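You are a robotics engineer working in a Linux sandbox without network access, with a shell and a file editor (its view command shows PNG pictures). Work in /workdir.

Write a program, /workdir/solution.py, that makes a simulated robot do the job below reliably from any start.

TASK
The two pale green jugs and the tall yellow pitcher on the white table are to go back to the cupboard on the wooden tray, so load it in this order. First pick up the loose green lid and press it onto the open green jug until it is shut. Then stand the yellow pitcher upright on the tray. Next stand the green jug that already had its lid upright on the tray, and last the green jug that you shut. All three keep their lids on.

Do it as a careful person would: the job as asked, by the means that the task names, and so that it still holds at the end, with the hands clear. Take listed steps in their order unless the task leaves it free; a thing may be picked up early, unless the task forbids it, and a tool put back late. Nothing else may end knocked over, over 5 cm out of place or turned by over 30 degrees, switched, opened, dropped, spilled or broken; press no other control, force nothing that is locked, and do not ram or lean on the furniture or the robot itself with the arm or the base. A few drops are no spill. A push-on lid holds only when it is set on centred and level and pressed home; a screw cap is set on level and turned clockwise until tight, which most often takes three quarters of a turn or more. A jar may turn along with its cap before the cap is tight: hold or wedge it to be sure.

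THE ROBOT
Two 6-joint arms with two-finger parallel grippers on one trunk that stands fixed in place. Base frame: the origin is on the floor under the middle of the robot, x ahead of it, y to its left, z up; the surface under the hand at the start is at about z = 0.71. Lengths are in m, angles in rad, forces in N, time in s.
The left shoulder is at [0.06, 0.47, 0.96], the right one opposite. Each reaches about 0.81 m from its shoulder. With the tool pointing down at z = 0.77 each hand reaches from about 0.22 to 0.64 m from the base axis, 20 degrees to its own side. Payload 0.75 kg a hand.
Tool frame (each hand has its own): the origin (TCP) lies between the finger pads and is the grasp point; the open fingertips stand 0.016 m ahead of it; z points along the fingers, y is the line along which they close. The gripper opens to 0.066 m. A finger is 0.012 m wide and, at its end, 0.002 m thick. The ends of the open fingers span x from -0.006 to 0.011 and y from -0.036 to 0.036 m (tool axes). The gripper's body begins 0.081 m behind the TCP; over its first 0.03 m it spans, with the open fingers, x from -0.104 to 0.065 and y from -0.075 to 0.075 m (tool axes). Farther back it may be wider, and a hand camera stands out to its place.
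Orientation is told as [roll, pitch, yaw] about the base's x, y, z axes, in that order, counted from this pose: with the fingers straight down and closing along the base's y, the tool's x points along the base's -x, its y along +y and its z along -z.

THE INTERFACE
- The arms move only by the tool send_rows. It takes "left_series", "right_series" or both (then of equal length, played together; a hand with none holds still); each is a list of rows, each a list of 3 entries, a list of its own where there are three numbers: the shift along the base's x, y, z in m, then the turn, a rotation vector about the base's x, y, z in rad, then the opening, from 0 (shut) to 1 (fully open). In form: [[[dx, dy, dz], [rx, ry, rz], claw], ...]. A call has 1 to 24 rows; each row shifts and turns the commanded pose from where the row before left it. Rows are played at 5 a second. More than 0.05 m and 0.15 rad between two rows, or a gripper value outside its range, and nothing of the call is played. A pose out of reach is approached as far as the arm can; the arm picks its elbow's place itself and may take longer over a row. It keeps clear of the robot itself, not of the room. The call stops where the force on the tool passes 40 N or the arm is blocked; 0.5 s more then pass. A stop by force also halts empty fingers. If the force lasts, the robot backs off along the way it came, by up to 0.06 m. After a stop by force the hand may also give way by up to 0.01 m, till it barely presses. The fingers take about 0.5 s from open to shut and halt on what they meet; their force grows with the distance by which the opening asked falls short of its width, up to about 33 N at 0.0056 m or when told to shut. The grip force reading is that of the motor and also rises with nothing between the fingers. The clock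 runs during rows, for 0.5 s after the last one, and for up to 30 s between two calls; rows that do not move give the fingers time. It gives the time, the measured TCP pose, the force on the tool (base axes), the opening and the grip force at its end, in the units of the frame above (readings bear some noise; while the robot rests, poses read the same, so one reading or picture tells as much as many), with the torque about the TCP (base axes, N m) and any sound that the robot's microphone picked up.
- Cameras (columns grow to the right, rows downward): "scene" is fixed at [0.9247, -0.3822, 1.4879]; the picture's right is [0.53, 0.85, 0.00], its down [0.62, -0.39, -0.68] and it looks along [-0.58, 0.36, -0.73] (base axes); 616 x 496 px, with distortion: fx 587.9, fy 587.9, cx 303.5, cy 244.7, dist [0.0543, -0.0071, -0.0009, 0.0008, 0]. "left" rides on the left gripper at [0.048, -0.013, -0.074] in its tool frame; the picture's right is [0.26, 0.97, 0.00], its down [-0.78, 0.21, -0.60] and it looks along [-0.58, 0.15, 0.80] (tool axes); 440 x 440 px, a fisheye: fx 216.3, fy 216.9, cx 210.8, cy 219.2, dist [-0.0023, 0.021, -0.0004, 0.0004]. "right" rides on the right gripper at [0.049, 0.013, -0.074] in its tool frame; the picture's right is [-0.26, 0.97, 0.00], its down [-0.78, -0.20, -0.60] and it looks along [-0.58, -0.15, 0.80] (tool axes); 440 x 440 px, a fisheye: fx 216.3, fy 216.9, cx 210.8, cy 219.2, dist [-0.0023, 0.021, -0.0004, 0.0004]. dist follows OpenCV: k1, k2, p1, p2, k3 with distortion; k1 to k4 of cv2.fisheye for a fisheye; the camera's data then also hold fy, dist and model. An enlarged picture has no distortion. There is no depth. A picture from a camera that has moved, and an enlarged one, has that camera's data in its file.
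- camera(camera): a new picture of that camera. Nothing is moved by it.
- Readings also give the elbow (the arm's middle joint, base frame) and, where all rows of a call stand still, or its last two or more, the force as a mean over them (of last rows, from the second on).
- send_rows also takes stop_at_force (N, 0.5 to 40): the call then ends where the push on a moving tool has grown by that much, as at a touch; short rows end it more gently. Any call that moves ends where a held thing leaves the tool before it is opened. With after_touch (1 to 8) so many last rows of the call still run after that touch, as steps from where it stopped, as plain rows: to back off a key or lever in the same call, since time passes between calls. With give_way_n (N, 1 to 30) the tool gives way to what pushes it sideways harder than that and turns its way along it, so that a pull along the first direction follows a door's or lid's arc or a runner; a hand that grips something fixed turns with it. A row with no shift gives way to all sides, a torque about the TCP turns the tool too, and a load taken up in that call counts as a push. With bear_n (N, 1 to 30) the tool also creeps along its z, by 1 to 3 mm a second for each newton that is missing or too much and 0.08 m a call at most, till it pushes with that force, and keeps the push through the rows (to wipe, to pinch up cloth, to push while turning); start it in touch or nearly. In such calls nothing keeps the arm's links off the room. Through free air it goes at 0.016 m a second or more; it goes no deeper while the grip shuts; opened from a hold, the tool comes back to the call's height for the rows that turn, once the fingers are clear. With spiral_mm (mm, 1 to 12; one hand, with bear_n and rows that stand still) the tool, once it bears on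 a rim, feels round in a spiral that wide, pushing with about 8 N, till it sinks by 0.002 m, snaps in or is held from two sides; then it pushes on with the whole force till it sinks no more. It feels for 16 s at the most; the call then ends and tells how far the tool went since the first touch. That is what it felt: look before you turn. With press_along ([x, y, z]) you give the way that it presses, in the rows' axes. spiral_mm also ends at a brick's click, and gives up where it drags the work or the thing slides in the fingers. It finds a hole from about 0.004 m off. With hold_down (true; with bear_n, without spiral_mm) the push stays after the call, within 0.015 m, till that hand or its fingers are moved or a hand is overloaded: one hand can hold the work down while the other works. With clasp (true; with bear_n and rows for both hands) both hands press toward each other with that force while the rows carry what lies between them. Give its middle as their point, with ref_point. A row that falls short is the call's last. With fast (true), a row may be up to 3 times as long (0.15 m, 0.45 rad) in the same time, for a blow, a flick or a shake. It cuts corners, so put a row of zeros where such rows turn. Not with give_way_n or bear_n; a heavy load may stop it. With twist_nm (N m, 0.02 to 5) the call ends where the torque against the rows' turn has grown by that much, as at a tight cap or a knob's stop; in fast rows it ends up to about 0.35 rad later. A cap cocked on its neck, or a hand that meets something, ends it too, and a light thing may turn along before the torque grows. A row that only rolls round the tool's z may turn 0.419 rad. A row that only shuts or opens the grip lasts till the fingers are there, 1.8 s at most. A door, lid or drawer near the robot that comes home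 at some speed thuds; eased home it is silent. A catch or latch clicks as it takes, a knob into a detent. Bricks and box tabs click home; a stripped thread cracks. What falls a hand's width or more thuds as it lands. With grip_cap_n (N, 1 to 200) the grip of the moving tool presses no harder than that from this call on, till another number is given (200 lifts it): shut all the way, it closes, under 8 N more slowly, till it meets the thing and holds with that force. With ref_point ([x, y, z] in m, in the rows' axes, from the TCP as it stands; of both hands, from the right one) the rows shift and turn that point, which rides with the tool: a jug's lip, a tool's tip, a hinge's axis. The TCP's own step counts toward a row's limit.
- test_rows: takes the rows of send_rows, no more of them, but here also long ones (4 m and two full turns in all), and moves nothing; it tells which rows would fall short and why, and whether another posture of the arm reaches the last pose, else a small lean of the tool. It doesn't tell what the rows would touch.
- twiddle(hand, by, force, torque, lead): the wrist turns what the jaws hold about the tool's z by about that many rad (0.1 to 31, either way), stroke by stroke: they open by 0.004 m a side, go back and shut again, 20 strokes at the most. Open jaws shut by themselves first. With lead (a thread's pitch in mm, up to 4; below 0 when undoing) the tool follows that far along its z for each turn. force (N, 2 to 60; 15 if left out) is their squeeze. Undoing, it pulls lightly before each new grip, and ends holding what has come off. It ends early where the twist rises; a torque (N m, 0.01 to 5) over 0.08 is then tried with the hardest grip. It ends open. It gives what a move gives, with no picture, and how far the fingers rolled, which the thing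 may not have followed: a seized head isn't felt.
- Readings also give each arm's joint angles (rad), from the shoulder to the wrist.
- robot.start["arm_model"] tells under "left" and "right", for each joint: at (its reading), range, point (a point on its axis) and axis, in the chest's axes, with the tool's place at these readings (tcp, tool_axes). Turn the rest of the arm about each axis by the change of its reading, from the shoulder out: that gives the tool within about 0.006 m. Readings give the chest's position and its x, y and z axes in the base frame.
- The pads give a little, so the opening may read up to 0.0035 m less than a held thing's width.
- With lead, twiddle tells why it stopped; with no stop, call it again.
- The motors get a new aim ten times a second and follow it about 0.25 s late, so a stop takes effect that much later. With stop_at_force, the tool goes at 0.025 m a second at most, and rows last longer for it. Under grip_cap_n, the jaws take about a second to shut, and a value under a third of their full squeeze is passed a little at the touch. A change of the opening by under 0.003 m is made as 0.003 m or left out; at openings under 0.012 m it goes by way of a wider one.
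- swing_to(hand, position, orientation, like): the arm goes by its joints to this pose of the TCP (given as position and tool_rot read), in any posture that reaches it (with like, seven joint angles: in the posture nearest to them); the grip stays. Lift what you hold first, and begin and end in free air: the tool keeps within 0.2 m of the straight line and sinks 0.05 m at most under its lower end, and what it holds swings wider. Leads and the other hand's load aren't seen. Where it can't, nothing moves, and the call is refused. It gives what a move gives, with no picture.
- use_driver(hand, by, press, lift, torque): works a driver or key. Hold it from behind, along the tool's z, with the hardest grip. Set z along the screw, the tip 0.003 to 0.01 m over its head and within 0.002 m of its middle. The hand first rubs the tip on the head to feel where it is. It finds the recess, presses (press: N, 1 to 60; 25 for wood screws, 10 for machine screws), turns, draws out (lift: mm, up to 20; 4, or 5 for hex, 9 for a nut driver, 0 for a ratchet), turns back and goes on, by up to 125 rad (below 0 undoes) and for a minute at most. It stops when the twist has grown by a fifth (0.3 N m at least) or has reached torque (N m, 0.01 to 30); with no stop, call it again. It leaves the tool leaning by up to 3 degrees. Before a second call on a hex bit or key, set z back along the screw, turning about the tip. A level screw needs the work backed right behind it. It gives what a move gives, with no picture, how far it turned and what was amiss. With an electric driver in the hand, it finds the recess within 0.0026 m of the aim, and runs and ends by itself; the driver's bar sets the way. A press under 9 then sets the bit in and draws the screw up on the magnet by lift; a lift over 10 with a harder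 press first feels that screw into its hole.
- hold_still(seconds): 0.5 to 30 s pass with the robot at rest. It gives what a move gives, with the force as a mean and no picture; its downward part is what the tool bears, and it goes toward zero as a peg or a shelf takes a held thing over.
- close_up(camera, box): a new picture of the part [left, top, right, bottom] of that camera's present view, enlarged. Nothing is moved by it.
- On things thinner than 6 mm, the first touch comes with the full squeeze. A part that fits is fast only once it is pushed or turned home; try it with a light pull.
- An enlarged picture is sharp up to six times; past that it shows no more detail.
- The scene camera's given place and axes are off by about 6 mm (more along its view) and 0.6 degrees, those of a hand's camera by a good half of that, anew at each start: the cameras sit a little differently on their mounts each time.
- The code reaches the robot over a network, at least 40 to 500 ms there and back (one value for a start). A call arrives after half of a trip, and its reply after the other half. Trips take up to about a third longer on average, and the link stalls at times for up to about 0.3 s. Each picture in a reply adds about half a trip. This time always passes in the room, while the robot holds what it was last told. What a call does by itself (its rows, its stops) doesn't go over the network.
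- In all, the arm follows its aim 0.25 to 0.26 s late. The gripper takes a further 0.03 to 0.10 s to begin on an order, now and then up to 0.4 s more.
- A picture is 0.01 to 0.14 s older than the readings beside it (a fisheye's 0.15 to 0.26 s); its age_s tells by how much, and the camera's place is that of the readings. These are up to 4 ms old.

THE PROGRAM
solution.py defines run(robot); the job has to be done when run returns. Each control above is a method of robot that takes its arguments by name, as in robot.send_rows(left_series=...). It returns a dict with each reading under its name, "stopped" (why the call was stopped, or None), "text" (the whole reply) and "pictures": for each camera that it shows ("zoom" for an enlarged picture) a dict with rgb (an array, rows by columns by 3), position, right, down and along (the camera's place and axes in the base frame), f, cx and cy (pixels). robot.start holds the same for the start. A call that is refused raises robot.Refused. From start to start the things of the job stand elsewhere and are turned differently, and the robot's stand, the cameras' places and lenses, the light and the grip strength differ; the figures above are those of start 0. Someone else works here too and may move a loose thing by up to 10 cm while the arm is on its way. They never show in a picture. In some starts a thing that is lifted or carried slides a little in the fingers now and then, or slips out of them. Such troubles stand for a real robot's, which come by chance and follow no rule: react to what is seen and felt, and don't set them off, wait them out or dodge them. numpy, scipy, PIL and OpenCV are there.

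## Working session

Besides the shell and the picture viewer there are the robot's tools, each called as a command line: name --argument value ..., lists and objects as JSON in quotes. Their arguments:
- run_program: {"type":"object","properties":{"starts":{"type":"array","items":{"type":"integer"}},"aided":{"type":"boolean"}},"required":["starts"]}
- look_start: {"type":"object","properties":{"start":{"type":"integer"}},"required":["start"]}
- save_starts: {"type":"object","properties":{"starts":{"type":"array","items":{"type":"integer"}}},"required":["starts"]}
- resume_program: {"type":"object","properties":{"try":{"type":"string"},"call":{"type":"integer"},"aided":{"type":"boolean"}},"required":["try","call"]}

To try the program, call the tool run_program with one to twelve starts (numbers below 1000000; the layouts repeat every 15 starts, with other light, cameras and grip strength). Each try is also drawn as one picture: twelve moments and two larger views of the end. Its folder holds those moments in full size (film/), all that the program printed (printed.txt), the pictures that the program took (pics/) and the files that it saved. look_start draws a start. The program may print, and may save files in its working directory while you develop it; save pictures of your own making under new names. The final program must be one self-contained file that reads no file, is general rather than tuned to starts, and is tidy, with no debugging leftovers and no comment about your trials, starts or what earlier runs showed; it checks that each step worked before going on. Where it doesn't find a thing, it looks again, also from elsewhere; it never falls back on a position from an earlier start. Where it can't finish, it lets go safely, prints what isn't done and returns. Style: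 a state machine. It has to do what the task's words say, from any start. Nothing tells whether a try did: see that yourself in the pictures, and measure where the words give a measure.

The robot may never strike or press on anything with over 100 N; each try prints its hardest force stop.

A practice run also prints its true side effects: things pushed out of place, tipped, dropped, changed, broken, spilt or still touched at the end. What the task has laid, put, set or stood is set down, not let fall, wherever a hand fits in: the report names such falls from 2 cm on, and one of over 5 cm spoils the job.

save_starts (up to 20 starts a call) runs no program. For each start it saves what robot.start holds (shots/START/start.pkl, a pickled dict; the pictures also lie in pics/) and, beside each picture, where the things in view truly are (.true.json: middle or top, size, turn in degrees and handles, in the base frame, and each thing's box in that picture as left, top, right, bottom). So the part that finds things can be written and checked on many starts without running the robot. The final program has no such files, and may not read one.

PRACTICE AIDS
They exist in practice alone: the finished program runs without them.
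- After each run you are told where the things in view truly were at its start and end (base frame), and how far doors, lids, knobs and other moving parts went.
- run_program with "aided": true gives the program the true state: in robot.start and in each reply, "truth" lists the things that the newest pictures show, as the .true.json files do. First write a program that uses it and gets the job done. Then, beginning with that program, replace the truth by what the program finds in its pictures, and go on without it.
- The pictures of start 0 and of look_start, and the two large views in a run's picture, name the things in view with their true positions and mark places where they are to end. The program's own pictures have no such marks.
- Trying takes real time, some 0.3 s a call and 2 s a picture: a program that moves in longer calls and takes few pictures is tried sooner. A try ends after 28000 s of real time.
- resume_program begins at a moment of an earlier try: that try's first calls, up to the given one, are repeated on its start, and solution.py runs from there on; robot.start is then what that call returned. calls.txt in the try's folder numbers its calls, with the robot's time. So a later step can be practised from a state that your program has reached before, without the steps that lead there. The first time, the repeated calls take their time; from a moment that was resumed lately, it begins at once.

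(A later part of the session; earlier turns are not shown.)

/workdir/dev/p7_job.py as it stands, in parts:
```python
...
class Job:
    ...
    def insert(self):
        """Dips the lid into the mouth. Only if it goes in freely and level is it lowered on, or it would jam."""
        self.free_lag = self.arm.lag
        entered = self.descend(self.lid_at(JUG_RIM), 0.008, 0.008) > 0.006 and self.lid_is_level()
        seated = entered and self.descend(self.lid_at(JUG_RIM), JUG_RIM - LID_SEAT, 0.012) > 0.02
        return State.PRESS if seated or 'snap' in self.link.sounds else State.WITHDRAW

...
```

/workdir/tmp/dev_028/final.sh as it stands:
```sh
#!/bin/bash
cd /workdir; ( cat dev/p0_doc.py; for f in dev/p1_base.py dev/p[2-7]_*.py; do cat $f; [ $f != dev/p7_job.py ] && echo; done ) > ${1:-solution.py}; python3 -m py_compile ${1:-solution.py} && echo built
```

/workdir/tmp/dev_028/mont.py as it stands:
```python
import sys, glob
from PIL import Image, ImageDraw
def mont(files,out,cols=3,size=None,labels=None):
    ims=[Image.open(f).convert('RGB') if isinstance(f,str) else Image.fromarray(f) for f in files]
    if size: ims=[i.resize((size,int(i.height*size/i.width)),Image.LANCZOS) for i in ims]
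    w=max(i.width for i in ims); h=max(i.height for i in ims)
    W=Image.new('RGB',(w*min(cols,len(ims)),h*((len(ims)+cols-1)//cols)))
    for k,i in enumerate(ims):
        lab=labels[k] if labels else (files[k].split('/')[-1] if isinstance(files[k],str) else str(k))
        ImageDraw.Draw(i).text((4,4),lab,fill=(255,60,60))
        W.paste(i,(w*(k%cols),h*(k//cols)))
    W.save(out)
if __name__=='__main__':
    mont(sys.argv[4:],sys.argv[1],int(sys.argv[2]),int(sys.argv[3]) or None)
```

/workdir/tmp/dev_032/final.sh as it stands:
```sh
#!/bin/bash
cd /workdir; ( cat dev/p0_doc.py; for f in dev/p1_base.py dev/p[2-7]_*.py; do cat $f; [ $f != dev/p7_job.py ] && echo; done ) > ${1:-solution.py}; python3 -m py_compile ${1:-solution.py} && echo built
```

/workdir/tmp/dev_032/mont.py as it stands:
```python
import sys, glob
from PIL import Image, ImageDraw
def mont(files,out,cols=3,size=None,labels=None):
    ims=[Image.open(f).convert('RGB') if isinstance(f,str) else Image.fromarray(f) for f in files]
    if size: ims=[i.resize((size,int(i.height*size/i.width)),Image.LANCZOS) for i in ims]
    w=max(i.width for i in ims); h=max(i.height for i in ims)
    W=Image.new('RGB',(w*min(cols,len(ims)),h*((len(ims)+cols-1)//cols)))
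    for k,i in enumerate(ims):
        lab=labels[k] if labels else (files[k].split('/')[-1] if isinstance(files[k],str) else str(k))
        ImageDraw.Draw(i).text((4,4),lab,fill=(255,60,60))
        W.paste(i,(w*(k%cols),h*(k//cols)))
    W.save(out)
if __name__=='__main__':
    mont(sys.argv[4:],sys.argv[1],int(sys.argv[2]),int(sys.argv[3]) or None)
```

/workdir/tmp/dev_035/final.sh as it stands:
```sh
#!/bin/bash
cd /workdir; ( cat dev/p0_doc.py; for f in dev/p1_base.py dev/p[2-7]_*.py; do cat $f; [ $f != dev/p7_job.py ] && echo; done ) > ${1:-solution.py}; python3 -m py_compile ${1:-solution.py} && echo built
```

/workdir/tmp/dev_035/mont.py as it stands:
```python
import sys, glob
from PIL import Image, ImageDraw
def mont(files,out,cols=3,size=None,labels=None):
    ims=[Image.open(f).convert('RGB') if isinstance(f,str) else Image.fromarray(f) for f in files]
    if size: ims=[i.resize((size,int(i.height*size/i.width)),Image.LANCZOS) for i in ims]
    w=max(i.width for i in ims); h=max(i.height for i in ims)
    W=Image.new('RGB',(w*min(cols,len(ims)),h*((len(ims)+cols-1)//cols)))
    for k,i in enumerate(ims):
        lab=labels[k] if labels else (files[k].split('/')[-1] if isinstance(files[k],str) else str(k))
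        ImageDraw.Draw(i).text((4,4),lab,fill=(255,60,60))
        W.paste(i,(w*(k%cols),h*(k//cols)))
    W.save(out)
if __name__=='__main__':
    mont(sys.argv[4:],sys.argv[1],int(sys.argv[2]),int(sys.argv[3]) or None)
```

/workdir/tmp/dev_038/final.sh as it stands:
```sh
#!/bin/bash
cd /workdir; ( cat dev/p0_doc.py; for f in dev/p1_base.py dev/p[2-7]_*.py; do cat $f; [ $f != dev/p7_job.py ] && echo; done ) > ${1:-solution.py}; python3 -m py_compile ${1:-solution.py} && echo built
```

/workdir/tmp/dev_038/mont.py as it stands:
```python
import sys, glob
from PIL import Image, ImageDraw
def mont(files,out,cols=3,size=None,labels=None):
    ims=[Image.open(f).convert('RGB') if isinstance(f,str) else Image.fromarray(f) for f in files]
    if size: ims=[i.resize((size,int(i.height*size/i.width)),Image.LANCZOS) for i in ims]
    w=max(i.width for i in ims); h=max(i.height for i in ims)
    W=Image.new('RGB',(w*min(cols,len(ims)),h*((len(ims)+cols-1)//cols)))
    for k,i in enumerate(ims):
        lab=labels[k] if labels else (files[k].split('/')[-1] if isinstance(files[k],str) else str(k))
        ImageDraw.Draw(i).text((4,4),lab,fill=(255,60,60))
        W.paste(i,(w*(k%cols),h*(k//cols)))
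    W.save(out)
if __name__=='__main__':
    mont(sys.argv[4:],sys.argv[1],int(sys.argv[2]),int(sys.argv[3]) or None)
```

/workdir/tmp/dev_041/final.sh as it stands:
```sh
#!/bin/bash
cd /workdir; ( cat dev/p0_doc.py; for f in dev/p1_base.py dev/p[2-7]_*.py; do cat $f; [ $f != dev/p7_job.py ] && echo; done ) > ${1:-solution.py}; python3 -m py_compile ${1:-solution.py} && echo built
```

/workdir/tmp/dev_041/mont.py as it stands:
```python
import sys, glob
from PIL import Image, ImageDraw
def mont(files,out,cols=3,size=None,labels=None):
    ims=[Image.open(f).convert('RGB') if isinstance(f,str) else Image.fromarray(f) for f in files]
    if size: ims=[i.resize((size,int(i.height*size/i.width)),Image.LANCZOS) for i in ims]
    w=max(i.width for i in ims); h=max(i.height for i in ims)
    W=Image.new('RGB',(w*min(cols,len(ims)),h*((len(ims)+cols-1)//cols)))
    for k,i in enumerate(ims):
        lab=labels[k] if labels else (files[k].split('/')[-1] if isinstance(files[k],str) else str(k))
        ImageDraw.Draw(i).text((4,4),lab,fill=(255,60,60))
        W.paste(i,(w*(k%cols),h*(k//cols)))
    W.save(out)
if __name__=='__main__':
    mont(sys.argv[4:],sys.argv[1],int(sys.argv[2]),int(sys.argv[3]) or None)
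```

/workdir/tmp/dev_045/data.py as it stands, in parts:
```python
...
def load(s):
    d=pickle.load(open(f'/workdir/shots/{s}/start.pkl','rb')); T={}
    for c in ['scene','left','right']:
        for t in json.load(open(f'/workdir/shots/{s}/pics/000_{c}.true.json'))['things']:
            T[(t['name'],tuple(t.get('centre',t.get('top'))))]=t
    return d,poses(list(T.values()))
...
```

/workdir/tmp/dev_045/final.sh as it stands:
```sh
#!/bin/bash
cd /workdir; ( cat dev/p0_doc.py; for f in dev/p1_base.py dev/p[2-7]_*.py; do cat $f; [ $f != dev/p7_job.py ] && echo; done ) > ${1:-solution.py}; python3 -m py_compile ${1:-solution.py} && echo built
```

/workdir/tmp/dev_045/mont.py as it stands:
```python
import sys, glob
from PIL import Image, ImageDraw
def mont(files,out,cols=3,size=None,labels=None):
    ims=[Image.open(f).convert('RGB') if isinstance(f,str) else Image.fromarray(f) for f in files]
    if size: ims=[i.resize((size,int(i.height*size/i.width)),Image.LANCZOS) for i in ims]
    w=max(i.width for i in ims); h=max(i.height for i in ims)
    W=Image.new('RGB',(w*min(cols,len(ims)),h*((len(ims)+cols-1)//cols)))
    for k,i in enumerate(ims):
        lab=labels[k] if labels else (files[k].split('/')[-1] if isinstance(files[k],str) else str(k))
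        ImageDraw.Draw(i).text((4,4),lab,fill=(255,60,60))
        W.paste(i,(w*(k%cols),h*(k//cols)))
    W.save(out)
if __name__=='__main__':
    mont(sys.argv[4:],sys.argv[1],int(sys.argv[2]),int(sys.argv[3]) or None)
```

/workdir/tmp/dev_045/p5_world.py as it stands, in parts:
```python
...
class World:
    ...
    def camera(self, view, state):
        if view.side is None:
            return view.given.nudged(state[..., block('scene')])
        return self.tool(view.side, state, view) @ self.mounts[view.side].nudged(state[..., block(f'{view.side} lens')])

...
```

```bash
cd /workdir; grep -n -A14 "^LIFT lid" runs/053_start803790/log.txt | cut -c1-260; echo; grep -A9 "^LOWER lidded" runs/053_start588837/log.txt | cut -c1-220; grep -A10 "^LIFT lid " runs/043_start3015/log.txt | cut -c1-200; sed -n 36,46p runs/053_start803790/calls.txt
```

```text
28:LIFT lid call 36 t 50 w 0.0093
29-  o019 scene 0.4s +P(6.4 1.0 -1) +T(5.1 2.3 -0) +L(7.9 0.1 z2.4 t1.1/1.0 -5) +J(7.2 2.3 -0) +O(5.8 3.4 -1)
30-  o020 scene 0.4s +P(6.2 1.1 -1) +T(5.3 2.3 -1) +L(8.1 -0.9 z3.6 t1.8/1.0 -6) -J -O
31-  o021 right 0.6s -P -T +L(4.6 1.8 z-0.9 t1.1/1.0 -5) -J -O
32-BRING lid call 40 t 52 w 0.0093
33-   route [[0.966, 0.967, 0.814, -0.241, 1.254, 1.131], [0.866, 0.85, 0.835, -0.165, 1.239, 1.103], [0.786, 0.504, 1.052, -0.088, 1.171, 0.77], [0.792, 0.103, 1.691, -0.067, 1.099, 0.293]]
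34-  o022 scene 0.4s +P(6.1 1.0 -1) +T(4.9 2.2 -0) +L(8.0 3.0 z2.1 t1.7/1.0 -11) +J(7.0 2.2 -1) +O(5.6 3.4 -1)
35-  o023 scene 0.4s +P(6.0 1.2 -1) +T(5.2 2.3 -0) +L(9.2 1.7 z2.9 t1.1/1.0 -9) -J +O(5.7 3.7 -1)
36-  o024 right 0.4s -P -T +L(4.2 4.0 z-0.1 t0.5/1.0 -7) +J(6.7 2.4 -1) +O(5.1 3.5 -1)
37-CENTRE lid call 46 t 65 w 0.0093
38-  o025 scene 0.4s +P(5.3 1.1 -1) +T(4.3 2.4 -1) +L(5.6 2.8 z-0.1 t0.5/0.0 -7) +J(6.7 2.6 -1) +O(4.9 3.6 -1)
39-  o026 scene 0.4s +P(5.2 1.2 -1) -T +L(6.2 3.1 z0.4 t0.5/0.0 -7) -J +O(4.9 3.8 -1)
40-  o027 right 0.4s -P +T(4.5 2.4 -1) +L(4.5 3.1 z-0.4 t0.1/0.0 -6) -J +O(4.6 4.2 -1)
41-INSERT lid call 56 t 72 w 0.0093
42-   descend below 8.2 strain 2.9
--
102:LIFT lidded jug call 159 t 218 w 0.0081
103-  o066 scene 0.4s +P(1.2 6.1 0) +T(-1.5 5.6 0) +J(-0.0 2.6 z0.7 t1.0/1.0 2) +O(3.0 5.6 0)
104-  o067 scene 0.3s -P -T +J(-1.5 3.0 z-0.3 t0.9/1.0 1) -O
105-  o068 left 0.4s +P(1.3 6.1 0) +T(-1.5 5.8 0) -J(0.0 0.8 z1.6 t1.0/1.0 1) -O
106-CARRY lidded jug call 163 t 221 w 0.0081
107-LOWER lidded jug call 168 t 239 w 0.0081
108-  o069 scene 0.4s +P(1.2 6.1 0) +T(-1.6 5.6 0) +J(1.6 -5.5 z3.4 t3.1/1.0 2) +O(3.0 5.5 0)
109-  o070 scene 0.3s +P(1.2 6.1 0) -T +J(2.2 0.5 z0.7 t1.6/1.0 1) -O
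110-  o071 left 0.5s +P(1.3 5.9 0) -T -J(2.3 0.4 z0.7 t1.6/1.0 1) -O
111-  o072 scene 0.4s +P(1.3 6.0 0) +T(-1.5 5.4 0) +J(0.7 -0.0 z2.6 t0.5/1.0 1) +O(3.0 5.5 0)
112-  o073 scene 0.3s +P(1.3 6.0 0) -T +J(2.2 0.9 z2.2 t0.1/1.0 1) -O
113-  o074 left 0.5s +P(1.1 6.2 1) -T -J(2.3 0.8 z2.3 t0.0/1.0 1) -O
114-   descend below -1.2 strain 9.5
115-RELEASE lidded jug call 187 t 254 w 0.0081
116-  o075 scene 1.0s +P(1.6 5.9 0) +T(-1.1 5.2 0) +J(0.6 3.6 1) +O(3.2 5.2 0)

LOWER lidded jug call 165 t 260 w 0.0080
  o070 scene 0.3s +P(2.5 6.1 0) +T(1.6 6.3 0) +J(4.1 4.8 z0.7 t0.9/1.0 1) +O(5.7 5.1 -1)
  o071 scene 0.3s +P(2.7 6.2 0) -T +J(6.0 4.5 z2.0 t0.9/1.0 1) -O
  o072 right 0.5s +P(2.6 6.2 0) -T -J(5.7 5.6 z0.8 t0.9/1.0 1) -O
  o073 scene 0.3s +P(2.6 6.1 0) +T(1.6 6.1 0) +J(6.9 4.0 z3.4 t0.5/0.0 0) +O(5.7 5.1 -1)
  o074 scene 0.3s +P(2.7 6.1 0) -T +J(8.4 3.5 z4.2 t0.6/0.0 -0) -O
  o075 right 0.5s +P(2.6 6.4 -0) -T -J(8.7 3.3 z4.5 t0.6/0.0 -0) -O
   descend below -2.6 strain 9.4
RELEASE lidded jug call 183 t 279 w 0.0080
  o076 scene 1.0s +P(3.7 4.6 -0) +T(2.7 4.6 0) +J(3.8 3.9 -1) +O(5.7 4.1 -1)
LIFT lid call 35 t 53 w 0.0094
  o019 scene 0.4s +P(7.2 -1.6 -0) +T(7.7 -1.3 -1) +L(9.3 -2.0 z2.8 t1.2/1.0 -6) +J(11.8 -1.0 -1) +O(5.8 0.4 0)
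  o020 scene 0.5s -P +T(7.8 -1.4 -1) +L(10.7 -2.3 z3.9 t1.3/1.0 -7) -J -O
  o021 right 0.5s -P -T +L(6.9 -1.0 z-0.8 t1.5/1.0 -6) -J -O
BRING lid call 39 t 55 w 0.0092
   heard thud call 41 t 64.3
bring: the right arm was stopped: stopped in row 10 (right hand): the held thing left the tool; the commanded pose is now the measured one
RECOVER lid call 42 t 65 w 0.0000
  o022 scene 1.0s +P(7.0 -1.5 -0) +T(7.5 -1.3 -1) +J(11.8 -1.0 -1) +O(6.0 1.0 1) -L?
  o023 scene 0.8s +P(7.1 -1.2 -0) +T(7.5 -1.2 -1) -J +O(5.8 0.8 1) -L?
  o024 right 1.0s +P(6.5 -1.3 -0) +T(7.1 -1.1 -1) +J(11.4 -0.5 -1) +O(5.7 1.1 0) -L?
36 49.9 s send_rows
37 51.9 s send_rows
38 52.0 s camera
39 52.5 s close_up
40 52.9 s camera
41 58.2 s send_rows
42 60.5 s send_rows
43 60.6 s camera
44 61.1 s close_up
45 61.6 s camera
46 65.2 s send_rows
```

```bash
cd /workdir; cat > solution.py <<'E'
def run(robot):
    r = robot.start
    print(r.get('time'), r.get('right_position'), r.get('right_tool_rot'), r.get('right_gripper_width'), r.get('right_finger_force'), r.get('right_force'), r.get('right_joint angles'))
    print(r.get('text'))
    r = robot.camera(camera='scene')
    for t in r.get('truth') or []:
        if t['name'] == 'jug lid' and t['centre'][1] < 0.1:
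            print('   ', t['centre'], t['yaw'], t['tilt'], t.get('handles'))
    robot.camera(camera='right')
E
python - <<'E'
import pickle,numpy as np
np.set_printoptions(suppress=True,precision=3,linewidth=200)
for d in ('043_start3015','044_start3015','042_start3015','053_start803790'):
    S,T=pickle.load(open('runs/%s/log.pkl'%d,'rb'))
    print(d)
    for t in T:
        if t['state'] in('lift','bring') and t['n']<50: print('  ',t['n'],t['state'],t['t'],t['q'],t['tool'],t['w'],t['f'],t['heard'])
E
```

```text
043_start3015
   36 lift 55.0 [ 0.964  0.971  0.806 -0.244  1.263  1.133] [ 0.438 -0.006  0.825] 0.0092 [1.4, 1.3, -9.2] None
   40 bring 61.3 [ 0.787  0.335  1.323 -0.091  1.116  0.597] [ 0.443 -0.109  1.012] 0.0092 [15.3, 14.9, 2.7] None
   41 bring 64.3 [ 0.795  0.08   1.725 -0.082  1.06   0.305] [ 0.372 -0.173  0.993] 0.0 [-3.8, -4.0, -3.1] thud
   42 bring 65.1 [ 0.794  0.08   1.725 -0.081  1.062  0.304] [ 0.372 -0.173  0.993] 0.0 [-6.2, -6.5, -5.5] None
044_start3015
   36 lift 56.8 [ 0.965  0.965  0.812 -0.246  1.254  1.132] [ 0.438 -0.005  0.827] 0.0094 [7.0, 11.8, -8.0] None
   40 bring 63.6 [ 0.786  0.349  1.313 -0.082  1.127  0.592] [ 0.443 -0.108  1.007] 0.0094 [15.1, 16.1, 2.8] None
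   41 bring 66.3 [ 0.791  0.087  1.733 -0.069  1.063  0.285] [ 0.37  -0.174  0.987] 0.0094 [12.0, 12.8, 1.9] None
   45 bring 71.2 [ 0.612  0.067  1.791 -0.038  1.024  0.093] [ 0.407 -0.234  0.977] 0.0092 [13.6, 9.6, 1.0] None
042_start3015
   36 lift 53.9 [ 0.964  0.96   0.824 -0.245  1.254  1.127] [ 0.437 -0.007  0.826] 0.0092 [4.0, 7.6, -7.6] None
   40 bring 60.6 [ 0.781  0.34   1.311 -0.072  1.136  0.57 ] [ 0.442 -0.11   1.011] 0.0092 [14.1, 16.0, 2.6] None
   41 bring 63.1 [ 0.787  0.075  1.729 -0.058  1.074  0.268] [ 0.368 -0.175  0.993] 0.0092 [11.4, 12.5, 1.4] None
053_start803790
   37 lift 51.9 [ 0.966  0.966  0.814 -0.241  1.254  1.13 ] [ 0.436 -0.005  0.825] 0.0093 [-0.1, 1.6, -8.4] None
   41 bring 58.2 [ 0.79   0.333  1.32  -0.082  1.139  0.575] [ 0.438 -0.11   1.012] 0.0093 [15.1, 14.5, 0.2] None
   42 bring 60.5 [ 0.794  0.095  1.694 -0.074  1.102  0.302] [ 0.371 -0.172  0.995] 0.0093 [11.7, 12.5, 1.9] None
   46 bring 65.2 [ 0.608  0.07   1.766 -0.01   1.055  0.038] [ 0.406 -0.231  0.983] 0.0093 [12.6, 9.9, 2.0] None
```

resume_program --try "047_start803790" --call 43 --aided true

```text
start 803790: the program ran to its end; ended at 63 s after 2 calls; force stops 0; side effects: jug/cap is still touched; picture: runs/054_start803790/film.png
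truly, at the start (base frame, m): jug middle [0.38, -0.235, 0.797], turned -90.0 degrees; pitcher middle [0.589, -0.225, 0.826], turned -90.0 degrees; tray top [0.49, -0.005, 0.719], turned 0.0 degrees; jug middle [0.35, 0.243, 0.797], turned 164.0 degrees; jug lid middle [0.344, 0.224, 0.882], turned 164.0 degrees; jug lid middle [0.43, -0.005, 0.745], turned -90.0 degrees; wooden tray middle [0.49, -0.005, 0.741], turned 0.0 degrees; pitcher lid middle [0.61, -0.225, 0.938], turned -90.0 degrees
truly, at the end (base frame, m): jug middle [0.38, -0.235, 0.797], turned -90.0 degrees; pitcher middle [0.589, -0.225, 0.826], turned -90.0 degrees; tray top [0.49, -0.005, 0.719], turned 0.0 degrees; jug middle [0.35, 0.243, 0.797], turned 164.0 degrees; jug lid middle [0.434, -0.108, 0.973], turned -70.0 degrees; pitcher lid middle [0.61, -0.225, 0.938], turned -90.0 degrees; wooden tray middle [0.49, -0.005, 0.741], turned 0.0 degrees; jug lid middle [0.344, 0.224, 0.882], turned 164.0 degrees
63.1 [0.4362, -0.1118, 1.0052] [0.079, -0.339, 0.234] 0.0093 32.8 [15.3, 14.7, 2.5] [0.805, 0.34, 0.0, 1.33, -0.124, 1.145, 0.59]
time: 63.1
left_position: [0.2591, 0.5314, 1.1565]
left_tool_rot: [0.0, -0.244, 0.302]
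left_force: [-0.8, -1.2, -1.2]
left_moment: [0.02, 0.02, 0.03]
left_gripper_width: 0.066
left_finger_force: 0.0
left_joint angles: [-0.298, -0.597, 0.0, 1.798, -0.002, 1.698, 0.002]
left_elbow: [-0.054, 0.435, 1.2418]
right_position: [0.4362, -0.1118, 1.0052]
right_tool_rot: [0.079, -0.339, 0.234]
right_force: [15.3, 14.7, 2.5]
right_moment: [-0.25, 0.24, -0.08]
right_gripper_width: 0.0093
right_finger_force: 32.8
right_joint angles: [0.805, 0.34, 0.0, 1.33, -0.124, 1.145, 0.59]
right_elbow: [0.168, -0.3571, 1.223]
right joints allow a turn about the tool's z of: [2.443, -3.491]
chest position: [-0.0001, -0.0, 0.96]
chest axes: [[1.0, 0.0, 0.0], [0.0, 1.0, 0.0], [0.0, 0.0, 1.0]]
    [0.435, -0.107, 0.973] -70.0 8 [[0.434, -0.11, 0.992]]
```

resume_program --try "047_start803790" --call 44 --aided true

```text
start 803790: the program ran to its end; ended at 66 s after 2 calls; force stops 0; side effects: jug/cap is still touched; picture: runs/055_start803790/film.png
truly, at the start (base frame, m): jug middle [0.38, -0.235, 0.797], turned -90.0 degrees; pitcher middle [0.589, -0.225, 0.826], turned -90.0 degrees; tray top [0.49, -0.005, 0.719], turned 0.0 degrees; jug middle [0.35, 0.243, 0.797], turned 164.0 degrees; jug lid middle [0.344, 0.224, 0.882], turned 164.0 degrees; jug lid middle [0.43, -0.005, 0.745], turned -90.0 degrees; wooden tray middle [0.49, -0.005, 0.741], turned 0.0 degrees; pitcher lid middle [0.61, -0.225, 0.938], turned -90.0 degrees
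truly, at the end (base frame, m): jug middle [0.38, -0.235, 0.797], turned -90.0 degrees; pitcher middle [0.589, -0.225, 0.826], turned -90.0 degrees; tray top [0.49, -0.005, 0.719], turned 0.0 degrees; jug middle [0.35, 0.243, 0.797], turned 164.0 degrees; jug lid middle [0.366, -0.172, 0.959], turned -55.0 degrees; pitcher lid middle [0.61, -0.225, 0.938], turned -90.0 degrees; wooden tray middle [0.49, -0.005, 0.741], turned 0.0 degrees; jug lid middle [0.344, 0.224, 0.882], turned 164.0 degrees
65.5 [0.3701, -0.1729, 0.9868] [-0.035, -0.251, 0.537] 0.0093 32.8 [12.1, 12.3, 1.2] [0.81, 0.11, 0.0, 1.702, -0.112, 1.101, 0.316]
time: 65.5
left_position: [0.2591, 0.5314, 1.1565]
left_tool_rot: [0.0, -0.244, 0.302]
left_force: [-0.7, -1.1, -1.2]
left_moment: [0.02, 0.02, 0.03]
left_gripper_width: 0.066
left_finger_force: 0.0
left_joint angles: [-0.298, -0.597, 0.0, 1.798, -0.002, 1.698, 0.002]
left_elbow: [-0.054, 0.435, 1.2418]
right_position: [0.3701, -0.1729, 0.9868]
right_tool_rot: [-0.035, -0.251, 0.537]
right_force: [12.1, 12.3, 1.2]
right_moment: [-0.34, 0.19, -0.06]
right_gripper_width: 0.0093
right_finger_force: 32.8
right_joint angles: [0.81, 0.11, 0.0, 1.702, -0.112, 1.101, 0.316]
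right_elbow: [0.123, -0.4031, 1.252]
right joints allow a turn about the tool's z of: [2.618, -3.316]
chest position: [-0.0001, -0.0, 0.96]
chest axes: [[1.0, 0.0, 0.0], [0.0, 1.0, 0.0], [0.0, 0.0, 1.0]]
    [0.366, -0.172, 0.959] -55.0 1 [[0.366, -0.172, 0.978]]
```

```bash
cd /workdir; dev/final.sh; cp solution.py tmp/final_056.py; awk 'length>120' solution.py | wc -l; python - <<'E'
import os,random
used={int(d.split('start')[1]) for d in os.listdir('runs')}|{int(d) for d in os.listdir('shots') if d.isdigit()}
random.seed(56)
out=[]
lay=list(range(15)); random.shuffle(lay); lay2=list(range(15)); random.shuffle(lay2); lay3=list(range(15)); random.shuffle(lay3); lay4=list(range(15)); random.shuffle(lay4)
for l in lay+lay2+lay3+lay4:
    while True:
        s=random.randrange(1000,66000)*15+l
        if s not in used: used.add(s); out.append(s); break
for i in range(0,60,12): print(out[i:i+12])
E
```

```text
built
0
[588476, 377844, 15753, 873452, 573297, 678076, 15950, 532311, 560044, 111959, 614740, 504757]
[393570, 681113, 368473, 483314, 794617, 380402, 205523, 519991, 471771, 555567, 505751, 689143]
[58305, 685788, 898689, 223309, 192610, 352745, 792589, 700725, 474610, 155300, 24477, 202809]
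[312472, 153743, 587891, 262306, 468283, 24558, 911226, 142952, 44339, 609436, 830270, 302991]
[863220, 514522, 175059, 773629, 515219, 103451, 63508, 924797, 584380, 854243, 697323, 839412]
```

run_program --starts '[588476,377844,15753,873452,573297,678076,15950,532311,560044,111959,614740,504757]'

```text
start 588476: the program ran to its end; ended at 508 s after 270 calls; force stops 0; side effects: none; picture: runs/056_start588476/film.png
truly, at the start (base frame, m): jug middle [0.296, -0.101, 0.797], turned -135.0 degrees; pitcher middle [0.45, -0.241, 0.826], turned -135.0 degrees; tray top [0.536, -0.015, 0.719], turned -45.0 degrees; jug middle [0.692, 0.332, 0.797], turned 111.0 degrees; pitcher lid middle [0.465, -0.256, 0.938], turned -135.0 degrees; jug lid middle [0.494, 0.027, 0.745], turned -135.0 degrees; wooden tray middle [0.536, -0.015, 0.741], turned -45.0 degrees; jug lid middle [0.674, 0.325, 0.882], turned 111.0 degrees
truly, at the end (base frame, m): jug middle [0.394, 0.035, 0.806], turned -120.0 degrees; pitcher middle [0.562, -0.118, 0.835], turned -75.0 degrees; tray top [0.536, -0.015, 0.719], turned -45.0 degrees; jug middle [0.583, 0.038, 0.806], turned 66.0 degrees
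reach: the open jug is not where it was

start 377844: the program ran to its end; ended at 422 s after 254 calls; force stops 0; side effects: none; picture: runs/056_start377844/film.png
truly, at the start (base frame, m): jug middle [0.431, -0.394, 0.797], turned -90.0 degrees; pitcher middle [0.639, -0.384, 0.826], turned -90.0 degrees; tray top [0.54, -0.164, 0.719], turned 0.0 degrees; jug middle [0.393, 0.135, 0.797], turned -132.0 degrees; jug lid middle [0.407, 0.122, 0.882], turned -132.0 degrees; pitcher lid middle [0.66, -0.384, 0.938], turned -90.0 degrees; jug lid middle [0.48, -0.164, 0.745], turned -90.0 degrees; wooden tray middle [0.54, -0.164, 0.741], turned 0.0 degrees
truly, at the end (base frame, m): jug middle [0.409, -0.231, 0.806], turned -75.0 degrees; pitcher middle [0.64, -0.208, 0.835], turned -77.0 degrees; tray top [0.54, -0.164, 0.719], turned 0.0 degrees; jug middle [0.5, -0.102, 0.806], turned -94.0 degrees; jug lid middle [0.427, -0.226, 0.891], turned -61.0 degrees

start 15753: the program ran to its end; ended at 400 s after 255 calls; force stops 0; side effects: none; picture: runs/056_start15753/film.png
truly, at the start (base frame, m): jug middle [0.431, -0.272, 0.797], turned -90.0 degrees; pitcher middle [0.639, -0.262, 0.826], turned -90.0 degrees; tray top [0.54, -0.042, 0.719], turned 0.0 degrees; jug middle [0.391, 0.214, 0.797], turned -105.0 degrees; jug lid middle [0.41, 0.209, 0.882], turned -105.0 degrees; pitcher lid middle [0.66, -0.262, 0.938], turned -90.0 degrees; jug lid middle [0.48, -0.042, 0.745], turned -90.0 degrees; wooden tray middle [0.54, -0.042, 0.741], turned 0.0 degrees
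truly, at the end (base frame, m): jug middle [0.403, -0.111, 0.806], turned -60.0 degrees; pitcher middle [0.618, -0.083, 0.835], turned -78.0 degrees; tray top [0.54, -0.042, 0.719], turned 0.0 degrees; jug middle [0.504, 0.027, 0.806], turned -112.0 degrees

start 873452: the program ran to its end; ended at 402 s after 271 calls; force stops 0; side effects: none; picture: runs/056_start873452/film.png
truly, at the start (base frame, m): jug middle [0.338, -0.14, 0.797], turned -135.0 degrees; pitcher middle [0.493, -0.281, 0.826], turned -135.0 degrees; tray top [0.578, -0.055, 0.719], turned -45.0 degrees; jug middle [0.661, 0.242, 0.797], turned -34.0 degrees; pitcher lid middle [0.508, -0.295, 0.938], turned -135.0 degrees; jug lid middle [0.536, -0.013, 0.745], turned -135.0 degrees
truly, at the end (base frame, m): jug middle [0.439, 0.0, 0.806], turned -125.0 degrees; pitcher middle [0.602, -0.157, 0.835], turned -74.0 degrees; tray top [0.578, -0.055, 0.719], turned -45.0 degrees; jug middle [0.583, 0.002, 0.806], turned -32.0 degrees

start 573297: the program ran to its end; ended at 391 s after 248 calls; force stops 0; side effects: none; picture: runs/056_start573297/film.png
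truly, at the start (base frame, m): jug middle [0.43, -0.333, 0.797], turned -90.0 degrees; pitcher middle [0.639, -0.323, 0.826], turned -90.0 degrees; tray top [0.54, -0.103, 0.719], turned 0.0 degrees; jug middle [0.414, 0.158, 0.797], turned 8.0 degrees; jug lid middle [0.411, 0.177, 0.882], turned 8.0 degrees; pitcher lid middle [0.66, -0.323, 0.938], turned -90.0 degrees; jug lid middle [0.48, -0.103, 0.745], turned -90.0 degrees; wooden tray middle [0.54, -0.103, 0.741], turned 0.0 degrees
truly, at the end (base frame, m): jug middle [0.404, -0.17, 0.806], turned -59.0 degrees; pitcher middle [0.619, -0.148, 0.835], turned -76.0 degrees; tray top [0.54, -0.103, 0.719], turned 0.0 degrees; jug middle [0.504, -0.034, 0.806], turned -118.0 degrees

start 678076: the program ran to its end; ended at 442 s after 261 calls; force stops 0; side effects: none; picture: runs/056_start678076/film.png
truly, at the start (base frame, m): jug middle [0.43, -0.374, 0.797], turned -90.0 degrees; pitcher middle [0.639, -0.364, 0.826], turned -90.0 degrees; tray top [0.54, -0.144, 0.719], turned 0.0 degrees; jug middle [0.402, 0.113, 0.797], turned 146.0 degrees; jug lid middle [0.391, 0.097, 0.882], turned 146.0 degrees; pitcher lid middle [0.66, -0.364, 0.938], turned -90.0 degrees; jug lid middle [0.48, -0.144, 0.745], turned -90.0 degrees; wooden tray middle [0.54, -0.144, 0.741], turned 0.0 degrees
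truly, at the end (base frame, m): jug middle [0.401, -0.208, 0.806], turned -75.0 degrees; pitcher middle [0.641, -0.189, 0.835], turned -78.0 degrees; tray top [0.54, -0.144, 0.719], turned 0.0 degrees; jug middle [0.524, -0.066, 0.806], turned 154.0 degrees; jug lid middle [0.42, -0.203, 0.891], turned -56.0 degrees

start 15950: the program ran to its end; ended at 364 s after 244 calls; force stops 0; side effects: none; picture: runs/056_start15950/film.png
truly, at the start (base frame, m): jug middle [0.431, -0.39, 0.797], turned -90.0 degrees; pitcher middle [0.639, -0.38, 0.826], turned -90.0 degrees; tray top [0.54, -0.16, 0.719], turned 0.0 degrees; jug middle [0.422, 0.143, 0.797], turned 143.0 degrees; jug lid middle [0.41, 0.127, 0.882], turned 143.0 degrees; jug lid middle [0.48, -0.16, 0.745], turned -90.0 degrees; pitcher lid middle [0.66, -0.38, 0.938], turned -90.0 degrees; wooden tray middle [0.54, -0.16, 0.741], turned 0.0 degrees
truly, at the end (base frame, m): jug middle [0.402, -0.227, 0.806], turned -60.0 degrees; pitcher middle [0.639, -0.203, 0.835], turned -76.0 degrees; jug middle [0.55, -0.083, 0.806], turned 135.0 degrees; jug lid middle [0.418, -0.217, 0.891], turned -45.0 degrees

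start 532311: the program ran to its end; ended at 436 s after 253 calls; force stops 0; side effects: none; picture: runs/056_start532311/film.png
truly, at the start (base frame, m): jug middle [0.38, -0.237, 0.797], turned -90.0 degrees; pitcher middle [0.589, -0.227, 0.826], turned -90.0 degrees; tray top [0.49, -0.007, 0.719], turned 0.0 degrees; jug middle [0.322, 0.268, 0.797], turned 114.0 degrees; pitcher lid middle [0.61, -0.227, 0.938], turned -90.0 degrees; jug lid middle [0.304, 0.26, 0.882], turned 114.0 degrees; jug lid middle [0.43, -0.007, 0.745], turned -90.0 degrees; wooden tray middle [0.49, -0.007, 0.741], turned 0.0 degrees
truly, at the end (base frame, m): jug middle [0.353, -0.071, 0.806], turned -75.0 degrees; pitcher middle [0.575, -0.056, 0.835], turned -61.0 degrees; tray top [0.49, -0.007, 0.719], turned 0.0 degrees; jug middle [0.485, 0.064, 0.806], turned 113.0 degrees

start 560044: the program ran to its end; ended at 391 s after 257 calls; force stops 0; side effects: none; picture: runs/056_start560044/film.png
truly, at the start (base frame, m): jug middle [0.43, -0.328, 0.797], turned -90.0 degrees; pitcher middle [0.639, -0.318, 0.826], turned -90.0 degrees; tray top [0.54, -0.098, 0.719], turned 0.0 degrees; jug middle [0.402, 0.233, 0.797], turned -67.0 degrees; pitcher lid middle [0.66, -0.318, 0.938], turned -90.0 degrees; jug lid middle [0.42, 0.241, 0.882], turned -67.0 degrees; jug lid middle [0.48, -0.098, 0.745], turned -90.0 degrees; wooden tray middle [0.54, -0.098, 0.741], turned 0.0 degrees
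truly, at the end (base frame, m): jug middle [0.405, -0.166, 0.806], turned -59.0 degrees; pitcher middle [0.623, -0.142, 0.835], turned -76.0 degrees; tray top [0.54, -0.098, 0.719], turned 0.0 degrees; jug middle [0.502, -0.039, 0.806], turned -83.0 degrees

start 111959: the program ran to its end; ended at 376 s after 254 calls; force stops 0; side effects: none; picture: runs/056_start111959/film.png
truly, at the start (base frame, m): jug middle [0.381, -0.261, 0.797], turned -90.0 degrees; pitcher middle [0.589, -0.251, 0.826], turned -90.0 degrees; tray top [0.49, -0.031, 0.719], turned 0.0 degrees; jug middle [0.369, 0.238, 0.797], turned 46.0 degrees; jug lid middle [0.355, 0.252, 0.882], turned 46.0 degrees; pitcher lid middle [0.61, -0.251, 0.938], turned -90.0 degrees; jug lid middle [0.43, -0.031, 0.745], turned -90.0 degrees; wooden tray middle [0.49, -0.031, 0.741], turned 0.0 degrees
truly, at the end (base frame, m): jug middle [0.355, -0.099, 0.806], turned -59.0 degrees; pitcher middle [0.57, -0.074, 0.835], turned -76.0 degrees; tray top [0.49, -0.031, 0.719], turned 0.0 degrees; jug middle [0.487, 0.035, 0.806], turned 103.0 degrees

start 614740: the program ran to its end; ended at 361 s after 252 calls; force stops 0; side effects: none; picture: runs/056_start614740/film.png
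truly, at the start (base frame, m): jug middle [0.43, -0.303, 0.797], turned -90.0 degrees; pitcher middle [0.639, -0.293, 0.826], turned -90.0 degrees; tray top [0.54, -0.073, 0.719], turned 0.0 degrees; jug middle [0.386, 0.224, 0.797], turned -46.0 degrees; jug lid middle [0.4, 0.238, 0.882], turned -46.0 degrees; pitcher lid middle [0.66, -0.293, 0.938], turned -90.0 degrees; jug lid middle [0.48, -0.073, 0.745], turned -90.0 degrees; wooden tray middle [0.54, -0.073, 0.741], turned 0.0 degrees
truly, at the end (base frame, m): jug middle [0.408, -0.14, 0.806], turned -61.0 degrees; pitcher middle [0.644, -0.115, 0.835], turned -76.0 degrees; tray top [0.54, -0.073, 0.719], turned 0.0 degrees; jug middle [0.532, 0.004, 0.806], turned -151.0 degrees

start 504757: the program ran to its end; ended at 482 s after 308 calls; force stops 0; side effects: none; picture: runs/056_start504757/film.png
truly, at the start (base frame, m): jug middle [0.302, -0.095, 0.797], turned -135.0 degrees; pitcher middle [0.456, -0.235, 0.826], turned -135.0 degrees; tray top [0.542, -0.01, 0.719], turned -45.0 degrees; jug middle [0.611, 0.333, 0.797], turned 129.0 degrees; pitcher lid middle [0.471, -0.25, 0.938], turned -135.0 degrees; jug lid middle [0.499, 0.033, 0.745], turned -135.0 degrees; wooden tray middle [0.542, -0.01, 0.741], turned -45.0 degrees; jug lid middle [0.596, 0.32, 0.882], turned 129.0 degrees
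truly, at the end (base frame, m): jug middle [0.402, 0.046, 0.806], turned -126.0 degrees; pitcher middle [0.57, -0.107, 0.835], turned -75.0 degrees; tray top [0.542, -0.01, 0.719], turned -45.0 degrees; jug middle [0.585, 0.061, 0.806], turned 122.0 degrees
```

```bash
cd /workdir; ls runs/056_start588476/film; for d in runs/056_*; do echo $d $(cat $d/printed.txt | tr '\n' ';'); done; python - <<'E'
import glob,sys
sys.path.insert(0,'dev')
from mont import mont
fs=[];ls=[]
for d in sorted(glob.glob('runs/056_*')):
    f=sorted(glob.glob(d+'/pics/*_scene.png'))[-1]; fs.append(f); ls.append(d[5:])
mont(fs,'tmp/m.png',4,460,ls)
E
```

```text
00_0s.png
01_42s.png
02_77s.png
03_110s.png
04_165s.png
05_226s.png
06_286s.png
07_333s.png
08_372s.png
09_420s.png
10_460s.png
11_508s.png
runs/056_start111959
runs/056_start15753
runs/056_start15950
runs/056_start377844
runs/056_start504757
runs/056_start532311
runs/056_start560044
runs/056_start573297
runs/056_start588476 reach: the open jug is not where it was;
runs/056_start614740
runs/056_start678076
runs/056_start873452
```

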